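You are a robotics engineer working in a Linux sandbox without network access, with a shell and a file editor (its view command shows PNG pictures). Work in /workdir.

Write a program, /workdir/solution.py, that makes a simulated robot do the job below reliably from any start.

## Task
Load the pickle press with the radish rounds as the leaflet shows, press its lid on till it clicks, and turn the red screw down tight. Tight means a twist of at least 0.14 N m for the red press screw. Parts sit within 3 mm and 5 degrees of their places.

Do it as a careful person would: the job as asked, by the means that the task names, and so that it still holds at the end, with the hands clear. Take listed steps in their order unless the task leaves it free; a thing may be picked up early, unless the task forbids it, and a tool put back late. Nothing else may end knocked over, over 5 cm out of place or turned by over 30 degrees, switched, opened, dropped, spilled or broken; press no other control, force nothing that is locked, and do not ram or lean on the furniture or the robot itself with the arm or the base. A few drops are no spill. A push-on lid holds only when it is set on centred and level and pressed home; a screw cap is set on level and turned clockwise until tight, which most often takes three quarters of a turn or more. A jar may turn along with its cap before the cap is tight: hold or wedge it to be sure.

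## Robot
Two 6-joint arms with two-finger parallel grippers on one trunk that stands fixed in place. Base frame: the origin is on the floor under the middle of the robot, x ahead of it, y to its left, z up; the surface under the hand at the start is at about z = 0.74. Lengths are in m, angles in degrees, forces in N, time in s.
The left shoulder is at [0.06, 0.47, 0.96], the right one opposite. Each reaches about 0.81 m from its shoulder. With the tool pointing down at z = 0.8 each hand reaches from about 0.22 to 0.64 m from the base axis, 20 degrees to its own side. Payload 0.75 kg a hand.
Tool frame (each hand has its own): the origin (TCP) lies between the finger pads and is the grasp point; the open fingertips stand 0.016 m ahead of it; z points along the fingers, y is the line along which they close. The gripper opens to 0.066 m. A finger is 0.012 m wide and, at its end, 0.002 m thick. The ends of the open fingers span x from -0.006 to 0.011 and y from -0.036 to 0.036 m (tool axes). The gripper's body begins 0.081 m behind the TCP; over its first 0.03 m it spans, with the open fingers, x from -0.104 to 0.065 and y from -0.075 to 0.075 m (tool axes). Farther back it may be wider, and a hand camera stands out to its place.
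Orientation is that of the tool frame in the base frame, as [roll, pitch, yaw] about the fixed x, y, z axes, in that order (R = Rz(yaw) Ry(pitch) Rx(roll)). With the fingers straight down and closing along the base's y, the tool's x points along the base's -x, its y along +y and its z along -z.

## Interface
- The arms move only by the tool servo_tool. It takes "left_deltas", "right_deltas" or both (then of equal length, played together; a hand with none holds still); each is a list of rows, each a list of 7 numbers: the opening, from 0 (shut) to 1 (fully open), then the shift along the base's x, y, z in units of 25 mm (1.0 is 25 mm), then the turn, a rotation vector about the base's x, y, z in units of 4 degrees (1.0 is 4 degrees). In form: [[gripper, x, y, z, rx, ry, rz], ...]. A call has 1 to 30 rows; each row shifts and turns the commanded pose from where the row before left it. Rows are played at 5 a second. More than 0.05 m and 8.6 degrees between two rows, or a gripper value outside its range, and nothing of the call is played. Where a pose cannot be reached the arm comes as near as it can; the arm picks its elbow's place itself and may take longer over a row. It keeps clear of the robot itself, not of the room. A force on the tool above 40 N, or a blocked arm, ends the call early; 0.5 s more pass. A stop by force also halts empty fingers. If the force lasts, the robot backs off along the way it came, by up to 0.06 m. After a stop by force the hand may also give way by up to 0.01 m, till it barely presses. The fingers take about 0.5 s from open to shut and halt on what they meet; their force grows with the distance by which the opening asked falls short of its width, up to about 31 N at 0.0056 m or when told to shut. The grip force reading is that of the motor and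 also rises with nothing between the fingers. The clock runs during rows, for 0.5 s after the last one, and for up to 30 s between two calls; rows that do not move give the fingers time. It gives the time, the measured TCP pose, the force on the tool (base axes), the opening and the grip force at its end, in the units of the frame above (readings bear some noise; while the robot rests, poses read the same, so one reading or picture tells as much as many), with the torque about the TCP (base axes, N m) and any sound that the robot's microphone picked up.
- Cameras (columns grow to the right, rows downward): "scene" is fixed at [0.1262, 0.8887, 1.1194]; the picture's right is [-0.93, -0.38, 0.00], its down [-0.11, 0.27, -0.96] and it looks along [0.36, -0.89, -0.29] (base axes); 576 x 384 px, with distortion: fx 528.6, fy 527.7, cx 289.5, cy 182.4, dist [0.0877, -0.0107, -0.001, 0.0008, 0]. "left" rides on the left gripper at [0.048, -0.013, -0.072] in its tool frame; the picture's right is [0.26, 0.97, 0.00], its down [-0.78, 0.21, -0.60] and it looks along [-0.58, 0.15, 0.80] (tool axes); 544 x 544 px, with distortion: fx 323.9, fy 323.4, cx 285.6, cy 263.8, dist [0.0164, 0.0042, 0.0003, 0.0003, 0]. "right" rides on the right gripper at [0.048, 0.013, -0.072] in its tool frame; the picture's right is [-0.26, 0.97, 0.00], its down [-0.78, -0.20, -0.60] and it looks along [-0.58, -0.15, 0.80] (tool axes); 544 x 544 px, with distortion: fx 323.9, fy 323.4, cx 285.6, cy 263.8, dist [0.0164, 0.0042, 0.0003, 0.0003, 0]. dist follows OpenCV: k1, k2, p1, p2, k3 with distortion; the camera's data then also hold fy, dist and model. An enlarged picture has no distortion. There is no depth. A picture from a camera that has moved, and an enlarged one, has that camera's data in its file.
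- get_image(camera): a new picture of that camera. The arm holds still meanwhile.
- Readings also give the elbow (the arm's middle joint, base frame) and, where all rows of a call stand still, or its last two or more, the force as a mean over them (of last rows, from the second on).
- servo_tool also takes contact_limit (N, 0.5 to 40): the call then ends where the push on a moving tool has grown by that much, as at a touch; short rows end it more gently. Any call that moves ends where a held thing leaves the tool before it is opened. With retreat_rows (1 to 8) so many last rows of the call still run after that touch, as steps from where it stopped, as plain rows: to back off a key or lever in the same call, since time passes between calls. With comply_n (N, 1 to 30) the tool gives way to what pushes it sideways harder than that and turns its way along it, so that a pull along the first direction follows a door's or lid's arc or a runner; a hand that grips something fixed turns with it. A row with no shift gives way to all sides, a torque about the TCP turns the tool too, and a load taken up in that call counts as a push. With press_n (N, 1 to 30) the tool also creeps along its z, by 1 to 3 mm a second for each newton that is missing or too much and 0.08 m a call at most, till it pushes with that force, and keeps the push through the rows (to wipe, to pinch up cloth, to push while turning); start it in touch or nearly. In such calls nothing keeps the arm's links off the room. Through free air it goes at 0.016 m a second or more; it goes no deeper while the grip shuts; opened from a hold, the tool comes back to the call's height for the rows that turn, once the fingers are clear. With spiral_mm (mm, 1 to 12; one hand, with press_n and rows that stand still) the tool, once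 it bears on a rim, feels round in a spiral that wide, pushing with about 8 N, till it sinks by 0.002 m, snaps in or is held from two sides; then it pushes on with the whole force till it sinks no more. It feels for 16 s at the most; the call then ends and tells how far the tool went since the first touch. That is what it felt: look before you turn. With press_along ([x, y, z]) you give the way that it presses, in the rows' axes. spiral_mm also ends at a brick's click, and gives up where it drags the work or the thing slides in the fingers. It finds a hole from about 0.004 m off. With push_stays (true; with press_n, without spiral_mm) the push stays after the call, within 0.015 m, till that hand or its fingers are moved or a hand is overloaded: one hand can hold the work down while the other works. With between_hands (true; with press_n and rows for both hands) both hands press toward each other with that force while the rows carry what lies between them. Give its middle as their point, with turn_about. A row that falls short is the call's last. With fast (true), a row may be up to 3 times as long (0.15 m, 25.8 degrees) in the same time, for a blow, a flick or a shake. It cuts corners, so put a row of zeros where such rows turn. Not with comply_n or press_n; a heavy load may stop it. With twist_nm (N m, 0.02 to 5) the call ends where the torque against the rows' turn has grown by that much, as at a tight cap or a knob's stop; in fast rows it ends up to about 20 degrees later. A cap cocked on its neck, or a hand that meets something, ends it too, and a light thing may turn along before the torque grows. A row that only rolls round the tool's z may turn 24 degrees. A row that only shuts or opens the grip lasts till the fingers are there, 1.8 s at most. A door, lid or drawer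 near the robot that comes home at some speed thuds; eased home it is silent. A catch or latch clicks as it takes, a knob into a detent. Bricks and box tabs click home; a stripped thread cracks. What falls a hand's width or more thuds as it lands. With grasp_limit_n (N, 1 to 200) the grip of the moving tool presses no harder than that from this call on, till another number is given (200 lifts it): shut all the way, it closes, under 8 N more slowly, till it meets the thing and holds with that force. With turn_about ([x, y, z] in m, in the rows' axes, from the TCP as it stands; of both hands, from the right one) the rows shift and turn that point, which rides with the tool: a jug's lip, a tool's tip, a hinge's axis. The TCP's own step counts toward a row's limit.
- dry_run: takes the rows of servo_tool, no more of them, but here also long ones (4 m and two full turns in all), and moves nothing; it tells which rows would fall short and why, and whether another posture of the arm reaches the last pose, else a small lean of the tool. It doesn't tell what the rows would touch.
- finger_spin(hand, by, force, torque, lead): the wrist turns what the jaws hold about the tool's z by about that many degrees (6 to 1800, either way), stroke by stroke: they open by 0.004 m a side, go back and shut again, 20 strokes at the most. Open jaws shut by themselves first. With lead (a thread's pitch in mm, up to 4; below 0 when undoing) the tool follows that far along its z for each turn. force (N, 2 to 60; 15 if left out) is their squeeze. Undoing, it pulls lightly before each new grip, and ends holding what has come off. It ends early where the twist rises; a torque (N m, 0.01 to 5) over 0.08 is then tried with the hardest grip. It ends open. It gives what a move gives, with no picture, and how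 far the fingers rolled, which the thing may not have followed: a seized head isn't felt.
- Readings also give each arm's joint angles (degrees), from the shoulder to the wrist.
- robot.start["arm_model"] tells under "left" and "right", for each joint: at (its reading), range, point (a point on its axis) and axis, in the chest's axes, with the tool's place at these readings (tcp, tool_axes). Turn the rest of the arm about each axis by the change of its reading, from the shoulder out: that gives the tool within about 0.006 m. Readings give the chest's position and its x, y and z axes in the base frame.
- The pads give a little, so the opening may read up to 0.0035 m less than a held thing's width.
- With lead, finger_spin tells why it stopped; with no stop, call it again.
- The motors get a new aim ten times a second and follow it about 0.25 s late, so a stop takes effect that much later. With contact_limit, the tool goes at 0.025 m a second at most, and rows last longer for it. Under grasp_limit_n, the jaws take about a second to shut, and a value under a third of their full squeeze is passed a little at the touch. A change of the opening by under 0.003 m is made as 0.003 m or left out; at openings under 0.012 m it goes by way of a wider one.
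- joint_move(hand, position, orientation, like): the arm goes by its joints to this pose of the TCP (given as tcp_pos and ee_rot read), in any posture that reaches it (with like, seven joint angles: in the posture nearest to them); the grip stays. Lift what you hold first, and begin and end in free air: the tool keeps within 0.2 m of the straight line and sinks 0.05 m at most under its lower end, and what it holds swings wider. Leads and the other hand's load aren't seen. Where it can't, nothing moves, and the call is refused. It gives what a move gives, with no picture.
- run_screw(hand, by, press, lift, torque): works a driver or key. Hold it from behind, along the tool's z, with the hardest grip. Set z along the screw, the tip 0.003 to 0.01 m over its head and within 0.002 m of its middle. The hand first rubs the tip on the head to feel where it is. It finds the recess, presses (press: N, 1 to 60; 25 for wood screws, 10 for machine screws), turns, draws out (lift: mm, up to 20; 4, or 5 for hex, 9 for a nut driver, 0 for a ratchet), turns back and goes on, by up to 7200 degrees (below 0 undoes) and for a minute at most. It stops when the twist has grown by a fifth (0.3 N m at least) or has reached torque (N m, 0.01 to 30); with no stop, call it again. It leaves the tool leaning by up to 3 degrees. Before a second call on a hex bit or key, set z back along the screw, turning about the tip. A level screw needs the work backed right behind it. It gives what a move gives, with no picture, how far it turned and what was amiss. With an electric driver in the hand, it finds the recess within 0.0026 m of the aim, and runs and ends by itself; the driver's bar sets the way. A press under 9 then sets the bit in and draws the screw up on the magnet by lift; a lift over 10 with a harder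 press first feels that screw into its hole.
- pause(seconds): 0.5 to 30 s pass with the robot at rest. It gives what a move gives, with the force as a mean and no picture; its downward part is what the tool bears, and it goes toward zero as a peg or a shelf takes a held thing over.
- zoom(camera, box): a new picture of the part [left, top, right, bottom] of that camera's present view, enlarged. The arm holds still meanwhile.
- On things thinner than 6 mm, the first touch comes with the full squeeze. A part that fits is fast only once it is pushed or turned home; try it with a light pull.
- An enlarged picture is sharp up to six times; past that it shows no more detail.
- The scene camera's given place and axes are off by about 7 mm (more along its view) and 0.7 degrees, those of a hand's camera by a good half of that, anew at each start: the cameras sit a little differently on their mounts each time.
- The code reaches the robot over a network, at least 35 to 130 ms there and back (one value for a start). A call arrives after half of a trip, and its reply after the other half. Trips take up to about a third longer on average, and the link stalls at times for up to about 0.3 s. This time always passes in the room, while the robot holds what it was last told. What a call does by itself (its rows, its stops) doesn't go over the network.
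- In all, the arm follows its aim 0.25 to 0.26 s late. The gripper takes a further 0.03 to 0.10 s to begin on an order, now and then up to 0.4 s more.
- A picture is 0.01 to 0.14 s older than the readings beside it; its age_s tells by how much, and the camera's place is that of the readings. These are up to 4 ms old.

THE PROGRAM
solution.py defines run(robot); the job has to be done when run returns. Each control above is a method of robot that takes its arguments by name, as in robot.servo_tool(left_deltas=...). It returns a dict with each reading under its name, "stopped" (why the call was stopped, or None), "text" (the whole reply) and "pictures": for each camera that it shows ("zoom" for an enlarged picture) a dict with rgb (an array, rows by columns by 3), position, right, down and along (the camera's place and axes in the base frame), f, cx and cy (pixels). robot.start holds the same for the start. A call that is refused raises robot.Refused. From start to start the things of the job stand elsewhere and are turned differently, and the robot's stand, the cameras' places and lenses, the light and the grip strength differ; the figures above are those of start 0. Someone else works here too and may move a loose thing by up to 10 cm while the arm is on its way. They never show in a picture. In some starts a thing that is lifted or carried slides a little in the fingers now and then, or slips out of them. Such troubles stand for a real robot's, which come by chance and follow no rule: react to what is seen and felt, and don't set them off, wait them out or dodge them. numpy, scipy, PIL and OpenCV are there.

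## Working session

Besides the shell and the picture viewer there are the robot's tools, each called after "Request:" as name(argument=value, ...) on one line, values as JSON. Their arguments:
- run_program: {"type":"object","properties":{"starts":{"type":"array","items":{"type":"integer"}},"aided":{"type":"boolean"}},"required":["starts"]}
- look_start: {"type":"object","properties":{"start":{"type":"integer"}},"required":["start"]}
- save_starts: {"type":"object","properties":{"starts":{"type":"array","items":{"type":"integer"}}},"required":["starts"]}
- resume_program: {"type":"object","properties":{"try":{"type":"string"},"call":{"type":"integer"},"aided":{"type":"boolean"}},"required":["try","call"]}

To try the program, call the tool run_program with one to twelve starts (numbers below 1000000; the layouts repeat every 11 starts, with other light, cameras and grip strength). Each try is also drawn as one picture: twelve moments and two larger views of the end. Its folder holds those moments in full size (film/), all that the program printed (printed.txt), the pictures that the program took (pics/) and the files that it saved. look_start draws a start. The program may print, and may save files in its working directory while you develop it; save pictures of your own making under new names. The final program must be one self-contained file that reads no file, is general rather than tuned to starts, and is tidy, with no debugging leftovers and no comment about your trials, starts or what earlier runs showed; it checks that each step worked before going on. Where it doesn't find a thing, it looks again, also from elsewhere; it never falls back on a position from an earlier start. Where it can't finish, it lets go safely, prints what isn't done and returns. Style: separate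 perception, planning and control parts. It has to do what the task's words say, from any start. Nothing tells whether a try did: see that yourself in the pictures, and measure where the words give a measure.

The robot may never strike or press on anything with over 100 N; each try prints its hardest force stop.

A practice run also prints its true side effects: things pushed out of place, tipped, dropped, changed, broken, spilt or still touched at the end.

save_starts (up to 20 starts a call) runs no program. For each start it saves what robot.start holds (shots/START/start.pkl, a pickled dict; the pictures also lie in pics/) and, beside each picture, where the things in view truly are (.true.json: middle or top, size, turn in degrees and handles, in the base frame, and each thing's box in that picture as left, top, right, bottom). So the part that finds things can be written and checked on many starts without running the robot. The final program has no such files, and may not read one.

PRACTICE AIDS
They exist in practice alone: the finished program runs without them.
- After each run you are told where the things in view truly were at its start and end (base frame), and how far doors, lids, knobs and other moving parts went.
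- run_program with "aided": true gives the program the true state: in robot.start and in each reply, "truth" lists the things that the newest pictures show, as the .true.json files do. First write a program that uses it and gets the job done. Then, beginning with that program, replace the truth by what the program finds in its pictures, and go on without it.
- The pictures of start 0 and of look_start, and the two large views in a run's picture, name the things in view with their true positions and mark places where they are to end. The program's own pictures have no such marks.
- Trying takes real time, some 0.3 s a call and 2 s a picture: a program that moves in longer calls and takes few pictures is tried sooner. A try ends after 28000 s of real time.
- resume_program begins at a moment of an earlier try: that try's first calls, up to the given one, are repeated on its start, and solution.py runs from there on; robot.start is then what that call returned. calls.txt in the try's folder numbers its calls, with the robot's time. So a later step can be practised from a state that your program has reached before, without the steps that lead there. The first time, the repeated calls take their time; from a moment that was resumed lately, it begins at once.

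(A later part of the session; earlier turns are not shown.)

```bash
cd /workdir; wc -l src/*.py; ls dev runs | head -100
```

```text
    25 src/0_head.py
   166 src/a_geometry.py
   183 src/b_models.py
   234 src/c_vision.py
    72 src/d_search.py
   121 src/e_world.py
   160 src/ee_eyes.py
   321 src/f_plan.py
   208 src/g_arm.py
   234 src/h_job.py
   338 src/i_steps.py
  2062 total
dev:
arm1.py
arm2.py
base.py
cal1.py
cal2.py
cal3.py
e1.py
e10.py
e11.py
e12.py
e13.py
e14.py
e15.py
e16.py
e17.py
e18.py
e19.py
e2.py
e20.py
e3.py
e4.py
e5.py
e6.py
e7.py
e8.py
e9.py
ed.py
explib.py
full.py
io_.py
kin.py
lib.py
logged.py
mk.py
pics.py
plot.py
rad1.py
replay.py
res.sh
shapes0.py
show.sh
t1.py
t10.py
t2.py
t3.py
t4.py
t5.py
t6.py
t7.py
t8.py
t9.py

runs:
002_start0
003_start7
004_start0
004_start11
005_start0
006_start0
006_start100
006_start101
006_start102
006_start103
006_start104
006_start105
006_start106
006_start107
006_start108
006_start109
007_start0
008_start103
009_start0
010_start0
011_start0
012_start0
013_start0
013_start103
013_start107
014_start0
015_start0
016_start0
016_start103
017_start0
018_start0
019_start0
020_start0
021_start0
022_start0
023_start0
024_start0
025_start0
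026_start0
027_start0
027_start3
027_start5
027_start7
028_start5
029_start0
030_start110
```

```bash
cd /workdir; cat src/0_head.py src/a_geometry.py src/b_models.py
```

```text
"""Load the pickle press, press its lid on and turn the red screw down tight.

The order is the leaflet's: drain rack, four radish rounds, pressure plate,
lid, screw. The file has four parts:

  models      the shapes of the parts, of the gripper and of the arms
  perception  shapes are fitted to the edges in the hand cameras' pictures; a
              Kalman filter turns the fits into the poses of the parts and
              into the errors of the arms' readings
  planning    grasps, viewpoints and paths that are in reach and in free air
  control     the arms' soft joints, and the steps of the job with their checks

Lengths are in metres and angles in radians; poses are 4 x 4 matrices.
"""
import collections
import functools
import itertools

import cv2
import numpy as np
from scipy import ndimage
from scipy.spatial import cKDTree
from scipy.spatial.transform import Rotation


# ----------------------------------------------------------------------------
# Models, part 1: rigid poses and shapes
# ----------------------------------------------------------------------------
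MM = 1e-3
DEG = np.pi / 180
UP = np.array([0.0, 0.0, 1.0])


def unit(v):
    v = np.asarray(v, float)
    return v / np.maximum(np.linalg.norm(v, axis=-1, keepdims=True), 1e-12)


def rot(vector):
    """Rotation matrix of a rotation vector (radians)."""
    return cv2.Rodrigues(np.array(vector, float))[0]


def rotvec(matrix):
    return Rotation.from_matrix(matrix).as_rotvec()


def axis_turn(axis, angle):
    """Rotation about a coordinate axis; an array of angles gives a stack."""
    i, j = (axis + 1) % 3, (axis + 2) % 3
    R = np.zeros(np.shape(angle) + (3, 3))
    R[..., axis, axis] = 1
    R[..., i, i] = R[..., j, j] = np.cos(angle)
    R[..., j, i], R[..., i, j] = np.sin(angle), -np.sin(angle)
    return R


rx, ry, rz = (functools.partial(axis_turn, axis) for axis in range(3))


def pose(position=(0, 0, 0), rotation=np.eye(3)):
    T = np.zeros(np.broadcast_shapes(np.shape(position)[:-1], rotation.shape[:-2]) + (4, 4))
    T[..., :3, :3], T[..., :3, 3], T[..., 3, 3] = rotation, position, 1
    return T


def inverse(T):
    return pose(-T[:3, :3].T @ T[:3, 3], T[:3, :3].T)


def carry(T, points):
    return np.asarray(points) @ T[:3, :3].T + T[:3, 3]


def nudged(T, step):
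    """Pose shifted by step[:3] and turned about its own origin by step[3:]."""
    return pose(T[:3, 3] + step[:3], rot(step[3:6]) @ T[:3, :3])


def raised(T, height):
    return pose(T[..., :3, 3] + height * UP, T[..., :3, :3])


def frame_of(position, x, z):
    """Pose with that z axis, and its x axis as near to x as may be."""
    z = unit(z)
    y = unit(np.cross(z, x))
    return pose(position, np.c_[np.cross(y, z), y, z])


def offset(T, start):
    """The step for which nudged(start, step) is T."""
    return np.r_[T[:3, 3] - start[:3, 3], rotvec(T[:3, :3] @ start[:3, :3].T)]


def sigmas(shift, turn):
    """Six standard deviations from millimetres and degrees, each one number or three."""
    return np.r_[np.broadcast_to(shift, 3) * MM, np.broadcast_to(turn, 3) * DEG]


def wrap(angle, period=2 * np.pi):
    return (angle + period / 2) % period - period / 2


def yaw_of(T):
    return np.arctan2(T[1, 0] - T[0, 1], T[0, 0] + T[1, 1])


def tilt_of(T):
    return np.arccos(np.clip(T[2, 2], -1, 1))


def circle(radius, count=36):
    a = np.arange(count) * 2 * np.pi / count
    return (radius * np.array([np.cos(a), np.sin(a)])).T


def rounded(half_x, half_y, radius):
    """Outline of a rectangle with round corners, anticlockwise."""
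    arc = np.linspace(0, np.pi / 2, 5)
    return np.concatenate([
        np.c_[sx * (half_x - radius) + radius * np.cos(arc + k * np.pi / 2),
              sy * (half_y - radius) + radius * np.sin(arc + k * np.pi / 2)]
        for k, (sx, sy) in enumerate([(1, 1), (-1, 1), (-1, -1), (1, -1)])])


def oblong(half_x, half_y):
    return np.array([[1, 1], [-1, 1], [-1, -1], [1, -1]]) * [half_x, half_y]


def ring(outline, z):
    return np.c_[outline, np.full(len(outline), z)]


class Shape:
    """A part as the cameras see it: faces that hide, and points on its edges.

    It is built in millimetres. Each edge point has a tangent, the normals of
    the two faces that meet there, a colour and a kind.
    """
    SOLID, PRINTED = range(2)

    def __init__(self):
        self.triangles = np.zeros((0, 3, 3))
        self.dots = np.zeros((0, 3))
        self._rows = []

    def _edge(self, a, b, first, second, colour, kind):
        count = int(np.ceil(np.linalg.norm(b - a) / 2.6))
        for s in (np.arange(count) + 0.5) / count:
            self._rows.append(((a + s * (b - a)) * MM, unit(b - a), first, second, colour, kind))

    def loft(self, rings, colour, closed=True, shows=True, faint=None):
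        """A solid through equal-sized anticlockwise rings, from the bottom up.

        The ring with the number faint makes no edge in a picture.
        """
        rings = np.array(rings, float)
        after = np.roll(rings, -1, axis=1)
        sides = unit(np.cross(after[1:] - rings[:-1], rings[1:] - after[:-1]))
        normals = [np.tile(-UP, (rings.shape[1], 1)), *sides, np.tile(UP, (rings.shape[1], 1))]
        for level in range(len(rings) if shows else 0):
            for k in range(rings.shape[1]):
                if level != faint:
                    self._edge(rings[level, k], after[level, k], normals[level][k],
                               normals[level + 1][k], colour, self.SOLID)
                if level < len(sides):
                    self._edge(rings[level, k], rings[level + 1, k], sides[level][k],
                               sides[level][k - 1], colour, self.SOLID)
        faces = [np.stack([rings[:-1], after[:-1], after[1:]], 2).reshape(-1, 3, 3),
                 np.stack([rings[:-1], after[1:], rings[1:]], 2).reshape(-1, 3, 3)]
        for end in (0, -1) if closed else ():
            middle = np.tile(rings[end].mean(0), (rings.shape[1], 1))
            faces.append(np.stack([rings[end], after[end], middle], 1))
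        self.triangles = np.concatenate([self.triangles] + [f * MM for f in faces])
        return self

    def prism(self, outline, bottom, top, colour, **options):
        return self.loft([ring(outline, bottom), ring(outline, top)], colour, **options)

    def line(self, outline, z, colour):
        """A closed line on a level face, with that colour on its left."""
        points = ring(outline, z)
        for a, b in zip(points, np.roll(points, -1, axis=0)):
            self._edge(a, b, UP, UP, colour, self.PRINTED)
        return self

    def done(self):
        (self.points, self.tangents, self.first, self.second,
         self.colours, self.kinds) = map(np.array, zip(*self._rows))
        return self
# ----------------------------------------------------------------------------
# Models, part 2: the parts, the gripper and the arms
# ----------------------------------------------------------------------------
TABLE = 0.74
# The front and the top of the ledge that the arms stand on, with the room that they keep from it.
LEDGE = np.array([0.172, 0.858])
HANDS = ("left", "right")
RADISHES = tuple(f"radish {k}" for k in range(1, 5))

# The press as the leaflet shows it: heights over the tub's foot, and the rounds' places.
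RIM, INSIDE = 66 * MM, 54 * MM
LEVELS = {"rack": 3.8 * MM, "radish": 10.5 * MM, "plate": 32 * MM, "lid": 59.3 * MM,
          "screw": 106.5 * MM}
SCREW_HOME, PITCH = 95.8 * MM, 1.8 * MM
QUARTERS = oblong(28 * MM, 28 * MM)
KNOB = pose(7.6 * MM * UP)


def part_shapes():
    """The parts, each with its origin under its middle; the screw's is under its knob."""
    tub = (Shape().prism(rounded(58.1, 58.1, 8.2), 2.7, 66, "clear", closed=False)
           .prism(rounded(54.1, 54.1, 5.2), 4, 66, "clear", closed=False, shows=False)
           .line(rounded(54.1, 54.1, 5.2), 66, "any").done())
    rack = (Shape().prism(rounded(53, 53, 2), 6.2, 7, "white")
            .prism(oblong(48.9, 1.85), 7, 25, "white")
            .prism(oblong(1.85, 48.9), 7, 14.3, "white").done())
    rack.dots = np.array([[x, y, 7] for x, y in itertools.product(
        (-40, -25, -10, 10, 25, 40), repeat=2)]) * MM
    radish = (Shape().loft([ring(circle(r), z) for r, z in
                            ((19.2, 2), (19.65, 7), (19.65, 18), (19.35, 22))], "green",
                           faint=3)
              .line(circle(17.8), 22, "white").line(circle(14.4), 22, "pink").done())
    plate = (Shape().prism(rounded(52.7, 52.7, 2), 4.2, 5.7, "yellow")
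             .prism(circle(13.85), 5.7, 22, "yellow").done())
    lid = (Shape().prism(oblong(58.05, 58.05), 9, 11.9, "teal")
           .prism(oblong(53.6, 53.6), 0, 9, "teal", shows=False)
           .prism(circle(18.95), 11.9, 34, "teal").line(circle(7.35), 34, "any").done())
    turn = np.arange(48) * 2 * np.pi / 48
    star = circle(20.7 + 3 * np.cos(6 * turn) + 0.14 * np.cos(12 * turn), 48)
    screw = (Shape().prism(star, 0, 15.25, "red")
             .loft([ring(circle(r, 24), z) for r, z in ((4.55, -40.5), (7, -36), (7, 0))], "white")
             .done())
    return {"tub": tub, "rack": rack, "plate": plate, "lid": lid, "screw": screw,
            **{name: radish for name in RADISHES}}


SHAPES = part_shapes()


def kind_of(name):
    return name.split()[0]


def other(hand):
    return HANDS[hand == "left"]


def camera_of(hand):
    return f"{hand} camera"


class Gripper:
    """The gripper's solids in the tool frame, at a given opening."""
    OPEN = 66 * MM
    TIP = np.array([2.5, 0, 16]) * MM
    # The corners of three boxes: the rail, the small camera, and the motor with the big camera.
    BODY = np.array([[[-28, -77, -110], [28, 77, -79]], [[0, -27, -100], [65, 27, -74]],
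                     [[-115, -28, -230], [30, 28, -100]]]) * MM

    def __init__(self, width):
        self.half = width / 2
        self.hull = np.concatenate(
            [list(itertools.product(*box.T)) for box in self.BODY]
            + [self.finger(side, h) * MM for side in (1, -1) for h in (0, 18, 36, 54, 74)])

    def finger(self, side, height):
        """A finger's cross-section so many millimetres above its tip, anticlockwise."""
        inner = self.half / MM + 0.09 * height
        outer = self.half / MM + min(1.5 + 0.435 * height, 25)
        corners = np.array([[7.5 + 0.2 * height, outer], [-2.5 - 0.37 * height, outer],
                            [-2.5 - 0.34 * height, inner], [7.5 + 0.29 * height, inner]])
        return ring(corners if side > 0 else corners[::-1] * [1, -1], 16 - height)

    def fingers(self):
        """The fingers' ends, which the hand's own camera sees."""
        shape = Shape()
        for side in (1, -1):
            shape.loft([self.finger(side, 38), self.finger(side, 0)], "dark", faint=0)
        return shape.done()

    def screens(self, whole):
        """Triangles that hide what lies behind the fingers, or the whole hand."""
        shape = Shape()
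        for side in (1, -1):
            rings = [self.finger(side, h) for h in (88, 54, 0)]
            rings[0][[0, 3], 0] += 6
            shape.loft(rings, "dark", shows=False)
        for low, high in self.BODY / MM if whole else ():
            shape.prism(oblong(*(high - low)[:2] / 2) + (high + low)[:2] / 2, low[2], high[2],
                        "dark", shows=False)
        return shape.triangles

    def distance(self, points):
        """About how far points in the tool frame lie outside the gripper."""
        x, y, z = np.ascontiguousarray(np.moveaxis(points, -1, 0), np.float32)
        height, side = np.minimum(16 * MM - z, 74 * MM), np.abs(y) - np.float32(self.half)
        finger = [0.95 * np.maximum(x - 7.5 * MM - 0.27 * height, -2.5 * MM - 0.36 * height - x),
                  0.92 * np.maximum(side - np.minimum(1.5 * MM + 0.435 * height, 25 * MM),
                                    0.09 * height - side), -height]
        boxes = [[np.maximum(low - v, v - high) for v, low, high in zip((x, y, z), *box)]
                 for box in self.BODY.astype(np.float32)]
        return np.sqrt(np.min([sum(np.maximum(gap, 0) ** 2 for gap in gaps)
                               for gaps in [finger] + boxes], 0))


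class Chain:
    """An arm's joints: waist, shoulder, elbow, forearm roll, wrist pitch, wrist roll."""
    UPPER = np.array([0.06, 0.0, 0.3])
    FOREARM = 0.3
    HAND = 0.2
    SHIFT = np.arctan2(UPPER[0], UPPER[2])
    LOWEST = np.array([-120, -95, SHIFT / DEG + 18, -120, 20, -165]) * DEG
    HIGHEST = np.array([120, 66, 160, 120, 118, 165]) * DEG

    def __init__(self, model, chest):
        self.shoulder = np.add(chest, model["point"][1])

    def forward(self, q):
        forearm = rz(q[0]) @ ry(q[1] + q[2])
        tool = forearm @ rz(q[3]) @ ry(q[4]) @ rz(q[5])
        return pose(self.shoulder + rz(q[0]) @ ry(q[1]) @ self.UPPER
                    + self.FOREARM * forearm[:, 2] + self.HAND * tool[:, 2], tool)

    def solve(self, T):
        """The angles that reach a pose (or a stack of poses), or stretch toward it."""
        x, y, z = np.moveaxis(T[..., :3, 3] - self.HAND * T[..., :3, 2] - self.shoulder, -1, 0)
        upper = np.hypot(self.UPPER[0], self.UPPER[2])
        bend = np.arccos(np.clip((x * x + y * y + z * z - upper ** 2 - self.FOREARM ** 2)
                                 / (2 * upper * self.FOREARM), -1, np.cos(10 * DEG)))
        slant = np.arctan2(np.hypot(x, y), z) - np.arctan2(self.FOREARM * np.sin(bend),
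                                                           upper + self.FOREARM * np.cos(bend))
        waist = np.arctan2(y, x)
        W = ry(-slant - bend) @ rz(-waist) @ T[..., :3, :3]
        return np.stack([waist, slant - self.SHIFT, bend + self.SHIFT,
                         np.arctan2(W[..., 1, 2], W[..., 0, 2]),
                         np.arccos(np.clip(W[..., 2, 2], -1, 1)),
                         np.arctan2(W[..., 2, 1], -W[..., 2, 0])], -1)

    def slopes(self, q):
        """The tool's step for a step of each joint."""
        here = self.forward(q)
        return np.stack([offset(self.forward(q + step), here) / 1e-6
                         for step in 1e-6 * np.eye(6)], 1)

    def forearm(self, q):
        """Points from the elbow to the wrist."""
        return self.shoulder + (ry(q[1]) @ self.UPPER + np.linspace(0, self.FOREARM, 5)[:, None]
                                * ry(q[1] + q[2])[:, 2]) @ rz(q[0]).T

    def torques(self, q):
        """What the weight of the links puts on the joints, per unit of a link's weight."""
        def energy(angles):
            elbow, middle = self.forearm(angles)[[0, 2], 2]
            return elbow / 2 + middle + carry(self.forward(angles), [-0.01, 0, -0.12])[2]

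        return (energy(q) - np.array([energy(q + step) for step in 1e-6 * np.eye(6)])) / 1e-6

    def allows(self, q):
        return ((q > self.LOWEST) & (q < self.HIGHEST)).all(-1)

    def bearing(self, point):
        """The direction in which the arm reaches out to that point."""
        return np.arctan2(*(point - self.shoulder)[1::-1])


def stated_pose(reply, hand):
    turned = Rotation.from_euler("xyz", reply[f"{hand}_ee_rot"], degrees=True)
    return pose(reply[f"{hand}_tcp_pos"], turned.as_matrix())


def tool_pose(position, bearing, tilt=0.0, roll=0.0):
    """Fingers down, then tilted outward along the bearing; the camera rides on the near side."""
    return pose(position, rz(bearing) @ ry(np.pi - tilt) @ rz(roll))
```

```bash
cd /workdir; cat src/c_vision.py src/d_search.py src/e_world.py
```

```text
# ----------------------------------------------------------------------------
# Perception, part 1: fitting a shape to a picture
# ----------------------------------------------------------------------------
# For each colour, the mix of red, green and blue that rises on entering it.
CONTRAST = {"teal": (-1.0, 0.5, 0.5), "yellow": (-0.5, 1.4, -0.9), "white": (-0.2, 0.1, 0.8),
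            "clear": (-1.3, 0.0, 1.3), "green": (-0.9, 1.6, -0.7), "pink": (0.5, -1.0, 0.3),
            "red": (0.9, -1.1, 0.0), "dark": (-0.4, -0.4, -0.3), "any": (0.6, 0.6, 0.6)}


class Picture:
    """A picture and its lens. Points are given in the camera's own frame."""

    def __init__(self, data):
        self.rgb = np.asarray(data["rgb"])
        self.smooth = cv2.GaussianBlur(self.rgb.astype(np.float32), (0, 0), 0.9)
        self.size = np.array(self.rgb.shape[1::-1])
        self.focal = np.array([data["f"], data.get("fy", data["f"])], float)
        self.centre = np.array([data["cx"], data["cy"]], float) - 0.5
        self.dist = np.array(data.get("dist", np.zeros(5)), float)
        axes = np.array([data["right"], data["down"], data["along"]], float).T
        self.stated = pose(data["position"], Rotation.from_matrix(axes).as_matrix())
        self.open = np.pad(np.ones(self.size[::-1] - 12, np.uint8), 6)

    def cover(self, triangles):
        """Mark the pixels behind these triangles, and a rim round them, as not open."""
        for corners in self.project(triangles[(triangles[..., 2] > 0.004).all(1)]):
            corners = np.rint(corners).astype(np.int32)
            cv2.fillConvexPoly(self.open, corners, 0)
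            cv2.polylines(self.open, [corners], True, 0, 14)

    def project(self, points):
        flat = np.clip(points[..., :2] / np.maximum(points[..., 2:], 1e-3), -2, 2)
        x, y = flat[..., 0], flat[..., 1]
        k1, k2, p1, p2, k3 = self.dist
        r2 = x * x + y * y
        gain = 1 + r2 * (k1 + r2 * (k2 + r2 * k3))
        bent = np.stack([x * gain + 2 * p1 * x * y + p2 * (r2 + 2 * x * x),
                         y * gain + 2 * p2 * x * y + p1 * (r2 + 2 * y * y)], -1)
        return bent * self.focal + self.centre

    def rays(self, pixels):
        matrix = np.eye(3)
        matrix[[0, 1], [0, 1]], matrix[:2, 2] = self.focal, self.centre
        flat = cv2.undistortPoints(np.array(pixels, float).reshape(-1, 1, 2), matrix, self.dist)
        return np.c_[flat[:, 0], np.ones(len(flat))]

    def shows(self, points, margin=4):
        pixels = self.project(points)
        return ((points[..., 2] > 0.02) & (pixels > margin).all(-1)
                & (pixels < self.size - 1 - margin).all(-1))

    def colour_at(self, pixels):
        grid = pixels.astype(np.float32).reshape(len(pixels), -1, 2)
        values = cv2.remap(self.smooth, grid, None, cv2.INTER_LINEAR,
                           borderMode=cv2.BORDER_REPLICATE)
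        return values.reshape(*pixels.shape[:-1], 3)


def behind(points, triangles, slack=0.4 * MM):
    """Which of the points lie behind a triangle, seen from the origin."""
    if not len(triangles) or not len(points):
        return np.zeros(len(points), bool)
    a, b, c = triangles.transpose(1, 0, 2)
    planes = np.stack([np.cross(b, c), np.cross(c, a), np.cross(a, b)])
    volume = np.einsum("ij,ij->i", a, planes[0])
    solid = np.abs(volume) > 1e-14
    planes = (planes[:, solid] / volume[solid, None]).astype(np.float32)
    nearer = points * (1 - slack / np.linalg.norm(points, axis=1, keepdims=True))
    weights = planes @ nearer.T.astype(np.float32)
    return ((weights.min(0) >= 0) & (weights.sum(0) > 1)).any(0)


class Outline:
    """The edge points of a shape that a picture should show, if it lies at T."""

    def __init__(self, picture, shape, T, screens):
        self.picture, self.shape, self.T = picture, shape, T
        points = carry(T, shape.points)
        eye = unit(inverse(T)[:3, 3] - shape.points)
        facing = np.c_[(shape.first * eye).sum(1), (shape.second * eye).sum(1)]
        contour = facing.prod(1) < 0
        printed = (shape.kinds == Shape.PRINTED) & (facing[:, 0] > 0.2)
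        crease = (facing.min(1) > 0.1) & ((shape.first * shape.second).sum(1) < 0.6)
        index = np.flatnonzero((contour | printed | crease) & picture.shows(points))
        cells = np.round(picture.project(points[index]) / 5).astype(int) @ [1, 1000]
        index = index[np.unique(cells * 2 + contour[index], return_index=True)[1]]

        own = carry(T, shape.triangles)
        index = index[~behind(points[index], own)]
        outward = (shape.first + shape.second)[index]
        outward[printed[index]] = np.cross(shape.tangents[index], UP)[printed[index]]
        across = unit(np.cross(points[index], shape.tangents[index] @ T[:3, :3].T))
        across *= np.sign((across * (outward @ T[:3, :3].T)).sum(1))[:, None]
        pixel = points[index, 2:] / picture.focal[0]
        keep = ~(behind(points[index] + 3 * pixel * across, screens)
                 | behind(points[index] - 3 * pixel * across, screens))
        index, across, pixel = index[keep], across[keep], pixel[keep]

        self.index, self.points = index, points[index]
        on_itself = behind(3 * (self.points + 1.5 * pixel * across), own)
        self.signed = ((contour[index] & ~on_itself) | printed[index]) & (
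            shape.colours[index] != "any")
        self.pixels = picture.project(self.points)
        along = unit(picture.project(self.points + MM * shape.tangents[index] @ T[:3, :3].T)
                     - self.pixels)
        self.normals = along[:, ::-1] * [1, -1]
        self.normals *= np.sign(((picture.project(self.points + pixel * across) - self.pixels)
                                 * self.normals).sum(1))[:, None]
        self.slopes = np.einsum("ni,nij->nj", self.normals, self._slopes(self.points))

        dots = carry(T, shape.dots)
        index = np.flatnonzero(picture.shows(dots, 10))
        for corner in oblong(2.2 * MM, 2.2 * MM):
            index = index[~behind(carry(T, shape.dots[index] + [*corner, 0]),
                                  np.concatenate([own, screens]))]
        self.dot_index, self.dots = index, dots[index]

    def _slopes(self, points):
        """Pixel motion of the points for a step of the shape's pose."""
        arms = points - self.T[:3, 3]
        motions = [np.tile(axis, (len(points), 1)) for axis in np.eye(3)]
        motions += [np.cross(axis, arms) for axis in np.eye(3)]
        here = self.picture.project(points)
        return np.stack([(self.picture.project(points + 1e-5 * m) - here) / 1e-5
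                         for m in motions], -1)

    def edges(self, reach):
        """Strength and exact offset of the picture's edges along each normal."""
        steps = np.arange(-reach - 2, reach + 3)
        line = self.pixels[:, None] + steps[:, None] * self.normals[:, None]
        along = self.normals[:, None, ::-1] * [1, -1]
        profile = sum(self.picture.colour_at(line + k * along) for k in (-1.5, 0, 1.5)) / 3
        change = (profile[:, :-2] - profile[:, 2:]) / 2
        mix = np.array([CONTRAST[c] for c in self.shape.colours[self.index]])
        rise = np.where(self.signed[:, None], np.einsum("nsc,nc->ns", change, mix),
                        np.linalg.norm(change, axis=2))
        left, middle, right = rise[:, :-2], rise[:, 1:-1], rise[:, 2:]
        peak = (middle >= left) & (middle > right) & (middle > 2.0)
        exact = steps[2:-2] + 0.5 * (right - left) / np.maximum(2 * middle - left - right, 1e-6)
        half = np.where(self.signed, 8.0, 5.0)[:, None]
        return peak * middle ** 2 / (middle ** 2 + half ** 2), np.where(peak, exact, 1e3)

    def dot_offsets(self):
        """Offsets to the dark dots nearest their places, with slopes, as rows."""
        if not len(self.dots):
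            return np.zeros(0), np.zeros((0, 6)), self.dot_index
        grid = np.stack(np.meshgrid(*[np.linspace(-7, 7, 43) * MM] * 2), -1).reshape(-1, 2)
        spots = self.dots[:, None] + grid @ self.T[:3, :2].T
        pixels = self.picture.project(spots)
        shade = self.picture.colour_at(pixels).sum(-1).reshape(-1, 43, 43)
        dip = (ndimage.gaussian_filter(shade, (0, 6, 6), mode="nearest")
               - ndimage.gaussian_filter(shade, (0, 3, 3), mode="nearest")).reshape(len(shade), -1)
        best = np.where(np.abs(grid).max(1) < 4.5 * MM, dip, -1).argmax(1)
        spread = np.linalg.norm(grid - grid[best, None], axis=2)
        shade = shade.reshape(dip.shape)
        rim = np.where((spread > 2.2 * MM) & (spread < 2.8 * MM), shade, np.inf).min(1)
        depth = np.clip(rim[:, None] - shade, 0, None) * (spread < 2.2 * MM)
        good = (depth.max(1) > 12) & (np.abs(grid[best]).max(1) < 4.2 * MM)
        found = (pixels * depth[..., None]).sum(1)[good] / depth.sum(1)[good, None]
        return ((found - self.picture.project(self.dots[good])).ravel(),
                self._slopes(self.dots[good]).reshape(-1, 6), self.dot_index[good])


def search(outline, covariance, rng):
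    """The step, among those that the covariance allows, that meets most edges."""
    spread = np.sqrt(np.einsum("ni,ij,nj->n", outline.slopes, covariance, outline.slopes))
    reach = int(np.clip(3 * np.percentile(spread, 90), 5, 90))
    strength = outline.edges(reach)[0] * np.where(outline.signed, 1, 0.3)[:, None]
    root = np.linalg.cholesky(covariance)
    slopes = outline.slopes @ root
    draws = 1.3 * rng.standard_normal((2500, 6))
    draws[0] = 0
    width = max(reach / 14, 1.2)
    for _ in range(5):
        span = np.arange(-int(3 * width), int(3 * width) + 1)
        gain = np.exp(ndimage.grey_dilation(np.log(strength + 1e-4), mode="nearest",
                                            structure=-(span[None] / width) ** 2 / 2))
        gain[:, [0, -1]] = 0
        where = np.clip(np.rint(draws @ slopes.T).astype(int) + reach, 0, 2 * reach)
        score = gain[np.arange(len(gain)), where].mean(1) - 0.004 * (draws ** 2).sum(1)
        elite = draws[np.argsort(-score)[:25]]
        scatter = np.linalg.inv(4 * np.eye(6) + slopes.T @ slopes / len(slopes) / width ** 2)
        draws = np.concatenate([elite, np.repeat(elite, 25, 0) + rng.standard_normal((625, 6))
                                @ np.linalg.cholesky(scatter).T * 0.6])
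        width = max(0.65 * width, 1.0)
    return root @ elite[0]


class Fit:
    """A shape's pose in a camera's frame, as fitted to the picture's edges.

    information and pull are the normal equations of the picture alone at T;
    share is the part of the expected outline that was really found.
    """

    def __init__(self, picture, shape, guess, covariance, screens):
        self.T, self.share, self.count, self.score = guess, 0.0, 0, -np.inf
        outline = Outline(picture, shape, guess, screens)
        self.expected = int(outline.signed.sum()) + 2 * len(outline.dots)
        if self.expected < 8 or len(outline.index) < 4:
            return
        covariance = covariance + np.diag([1e-8] * 3 + [1e-6] * 3)
        self.T = nudged(guess, search(outline, covariance, np.random.default_rng(0)))
        prior = np.linalg.inv(covariance)
        for widths in ((3.0, 2.2, 1.6), (1.6, 1.2, 1.0), (1.0, 0.9, 0.8)):
            outline = Outline(picture, shape, self.T, screens)
            if len(outline.index) < 4:
                return
            strength, offsets = outline.edges(7)
            dots, dot_slopes, self.dot_index = outline.dot_offsets()
            slopes = np.concatenate([outline.slopes, dot_slopes])
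            trust = np.r_[np.where(outline.signed, 1.0, 0.25), np.full(len(dots), 4.0)]
            rows, step = np.arange(len(offsets)), np.zeros(6)
            for width in widths:
                moved = slopes @ step
                match = strength * np.exp(-((offsets - moved[rows, None]) / width) ** 2 / 2)
                best = match.argmax(1)
                measured = np.r_[offsets[rows, best], dots]
                match = np.r_[match[rows, best],
                              1 / (1 + ((dots - moved[len(rows):]) / (2 * width)) ** 4)]
                weighted = slopes.T * (trust * match / 0.6 ** 2)
                information, pull = weighted @ slopes, weighted @ measured
                step = np.linalg.solve(information + prior, pull - prior @ offset(self.T, guess))
            self.T = nudged(self.T, step)
        self.information, self.pull = information, pull - information @ step
        self.outline, self.match, self.measured = outline, match, measured
        sure = np.r_[outline.signed, np.ones(len(dots), bool)]
        self.expected = int(outline.signed.sum()) + 2 * len(outline.dots)
        self.count = int((match[sure] > 0.25).sum())
        self.share = self.count / max(self.expected, 1)
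        if len(outline.dots) >= 5:
            self.share = (match[len(rows):] > 0.25).sum() / (2 * len(outline.dots))
        self.score = (match > 0.25).sum() - 0.6 * len(match)
        self.surprise = offset(self.T, guess) @ prior @ offset(self.T, guess)
# ----------------------------------------------------------------------------
# Perception, part 2: where in a picture a part may be
# ----------------------------------------------------------------------------
CELL = 2 * MM
CELLS = np.stack(np.meshgrid(np.arange(0.12, 0.76, CELL), np.arange(-0.46, 0.46, CELL)), -1)

# The outlines by which a part is spotted: colour, height and polygon, in millimetres.
MARKS = {"lid": [("teal", 12, oblong(58, 58))],
         "plate": [("yellow", 5, oblong(52.7, 52.7))],
         "rack": [("white", 7, oblong(53, 53))],
         "tub": [("clear", 66, rounded(58, 58, 8)), ("clear", 3, rounded(58, 58, 8))],
         "radish": [("pink", 25, circle(14.4)), ("green", 23, circle(19.6))],
         "screw": [("red", 22, circle(19))]}
# Parts that other things resemble in outline need this much of their own colour.
PURITY = {"lid": ("teal", 0.09), "screw": ("red", 0.2)}


def top_view(picture, camera, height):
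    """The picture as it falls on a level plane over the table, and the cells that it shows."""
    points = carry(inverse(camera), np.dstack([CELLS, np.full(CELLS.shape[:2], TABLE + height)]))
    pixels = picture.project(points).astype(np.float32)
    shown = cv2.remap(picture.open, pixels, None, cv2.INTER_NEAREST) > 0
    return picture.colour_at(pixels), shown & (points[..., 2] > 0.02)


def stencil(outline, yaw):
    """Two kernels that hold the inward normals along a turned outline."""
    half = int(np.linalg.norm(outline, axis=1).max() * MM / CELL) + 4
    area = np.zeros((2 * half + 1,) * 2, np.uint8)
    corners = (outline * MM / CELL) @ rz(yaw)[:2, :2].T + half
    cv2.fillPoly(area, [np.rint(corners * 16).astype(np.int32)], 255, cv2.LINE_AA, 4)
    normals = np.array(np.gradient(area.astype(np.float32)))
    return normals / np.linalg.norm(normals, axis=0).sum()


def spots(picture, camera, kind, level):
    """The likeliest places and turns of such a part at that level, the best first."""
    yaws = [0.0] if kind in ("radish", "screw") else np.arange(-45, 45, 6) * DEG
    scores = np.zeros((len(yaws), *CELLS.shape[:2]), np.float32)
    for colour, height, outline in MARKS[kind]:
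        view, shown = top_view(picture, camera, level + height * MM)
        tint = cv2.GaussianBlur(view @ np.float32(CONTRAST[colour]), (0, 0),
                                3.0 if kind == "screw" else 1.3)
        slope = np.array(np.gradient(tint))
        slope *= shown / np.hypot(np.linalg.norm(slope, axis=0), 8.0 if kind == "screw" else 4.0)
        for score, yaw in zip(scores, yaws):
            for field, kernel in zip(slope, stencil(outline, yaw)):
                score += cv2.filter2D(field, -1, kernel, borderType=cv2.BORDER_CONSTANT)
    best = scores.max(0) / len(MARKS[kind])
    rows, columns = np.nonzero((best == ndimage.maximum_filter(best, 15)) & (best > 0.22))
    order = np.argsort(-best[rows, columns])[:6]
    return [(CELLS[r, c], yaws[scores[:, r, c].argmax()], best[r, c])
            for r, c in zip(rows[order], columns[order])]


def resting_poses(kind, place, yaw, level=0.0):
    """The ways in which a part may lie there, each with its standard deviations."""
    def at(height, rotation):
        return pose([*place, TABLE + level + height * MM], rotation)

    if kind == "screw":
        level_and_tipped = [rz(turn * DEG) @ rx(slant * DEG)
                            for slant in (90, 69) for turn in range(0, 360, 30)]
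        knobs = [at(22, R) for R in level_and_tipped] + [
            at(7.6, rz(turn * DEG) @ rx(np.pi)) for turn in (0, 20, 40)]
        return [(T @ inverse(KNOB), sigmas((6, 6, 4), (4, 4, 12))) for T in knobs]
    if kind == "radish":
        tilts = [np.eye(3)] + [rot([*axis, 0]) for axis in circle(20 * DEG, 6)]
        return [(at(25, tilt) @ pose([0, 0, -22 * MM]), sigmas((4, 4, 4), (6, 6, 0.1)))
                for tilt in tilts]
    sigma = sigmas((4, 4, 6), (6, 6, 4)) if level else sigmas((4, 4, 0.15), (0.08, 0.08, 4))
    return [(at(0, rz(yaw + turn)), sigma) for turn in ((0, np.pi / 2) if kind == "rack" else (0,))]
# ----------------------------------------------------------------------------
# Perception, part 3: the estimate of where everything is
# ----------------------------------------------------------------------------
class World:
    """A Kalman filter over the parts' poses, the cameras' mounts and the joints' errors.

    Each frame is kept relative to its parent: the room (None), a hand or the
    tub. A hand's frame follows from its joints' readings, their lasting offsets
    and their play, which is new after each move.
    """
    PLAY = np.array([0.07, 0.08, 0.10, 0.12, 0.12, 0.20]) * DEG

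    def __init__(self, chains):
        self.chains = chains
        self.value, self.slot, self.parent, self.angles, self.width = {}, {}, {}, {}, {}
        self.covariance = np.zeros((0, 0))
        for hand in HANDS:
            self.angles[hand] = np.zeros(6)
            self.set((hand, "offset"), np.zeros(6), np.full(6, 2.2 * DEG))
            self.set((hand, "play"), np.zeros(6), self.PLAY)

    def set(self, key, value, sigma, parent=None):
        """Start a frame afresh, unrelated to all else."""
        if key not in self.slot:
            self.slot[key] = len(self.covariance) + np.arange(6)
            self.covariance = np.pad(self.covariance, (0, 6))
        slot = self.slot[key]
        self.covariance[slot], self.covariance[:, slot] = 0, 0
        self.covariance[slot, slot] = np.square(sigma)
        self.value[key], self.parent[key] = value, parent

    def forget(self, name):
        for child in [key for key, parent in self.parent.items() if parent == name]:
            self.forget(child)
        del self.value[name], self.parent[name]

    def parts(self):
        return [name for name in SHAPES if name in self.value]

    def held(self, hand):
        return next((name for name in self.parts() if self.parent[name] == hand), None)

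    def error(self, hand):
        """What must be added to a hand's joint readings."""
        return self.value[hand, "offset"] + self.value[hand, "play"]

    def frame(self, name, seen_from=None):
        if seen_from is not None:
            return inverse(self.frame(seen_from)) @ self.frame(name)
        if name in HANDS:
            return self.chains[name].forward(self.angles[name] + self.error(name))
        parent = self.parent[name]
        return self.value[name] if parent is None else self.frame(parent) @ self.value[name]

    def _keys(self, name):
        if name is None:
            return []
        if name in HANDS:
            return [(name, "offset"), (name, "play")]
        return [name] + self._keys(self.parent[name])

    def _stepped(self, key, step):
        value = self.value[key]
        return value + step if value.ndim == 1 else nudged(value, step)

    def _slopes(self, name, seen_from):
        """How the relative pose changes with the state."""
        here = self.frame(name, seen_from)
        slopes = np.zeros((6, len(self.covariance)))
        for key in set(self._keys(name)) ^ set(self._keys(seen_from)):
            value = self.value[key]
            for column, step in zip(self.slot[key], 1e-6 * np.eye(6)):
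                self.value[key] = self._stepped(key, step)
                slopes[:, column] = offset(self.frame(name, seen_from), here) / 1e-6
                self.value[key] = value
        return slopes

    def spread(self, name, seen_from=None):
        """Covariance of the relative pose."""
        slopes = self._slopes(name, seen_from)
        return slopes @ self.covariance @ slopes.T

    def moved(self, hand, angles):
        """Take new joint readings: the farther a joint went, the less its old play counts."""
        kept = np.exp(-np.maximum(np.abs(angles - self.angles[hand]) - 0.03 * DEG, 0) / (3 * DEG))
        slot = self.slot[hand, "play"]
        self.covariance[slot] *= kept[:, None]
        self.covariance[:, slot] *= kept
        self.covariance[slot, slot] += (1 - kept ** 2) * self.PLAY ** 2
        self.value[hand, "play"] = kept * self.value[hand, "play"]
        self.angles[hand] = angles

    def loosen(self, name, sigma, axes=np.eye(3)):
        """The part may have shifted on its parent by so much along the given axes."""
        root = np.kron(np.eye(2), axes) * sigma
        self.covariance[np.ix_(self.slot[name], self.slot[name])] += root @ root.T

    def attach(self, name, parent):
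        """From now on the part moves with that parent."""
        slot, slopes = self.slot[name], self._slopes(name, parent)
        self.value[name], self.parent[name] = self.frame(name, parent), parent
        self.covariance[slot] = slopes @ self.covariance
        self.covariance[:, slot] = self.covariance @ slopes.T

    def measure(self, name, seen_from, T, information, pull=np.zeros(6)):
        """Take in normal equations for the relative pose, set up at T."""
        start, step = dict(self.value), np.zeros(len(self.covariance))
        for _ in range(2):
            slopes = self._slopes(name, seen_from)
            miss = offset(self.frame(name, seen_from), T) - slopes @ step
            cross = self.covariance @ slopes.T
            gain = cross @ np.linalg.inv(np.eye(6) + information @ slopes @ cross)
            step = gain @ (pull - information @ miss)
            self.value = dict(start)
            self.value = {key: self._stepped(key, step[self.slot[key]]) for key in start}
        self.covariance -= gain @ information @ cross.T
        self.covariance = (self.covariance + self.covariance.T) / 2

    def impose(self, name, seen_from, T, sigma):
        """Take in that the relative pose is T, as far as sigma is finite."""
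        self.measure(name, seen_from, T, np.diag(1 / np.square(sigma)))
```

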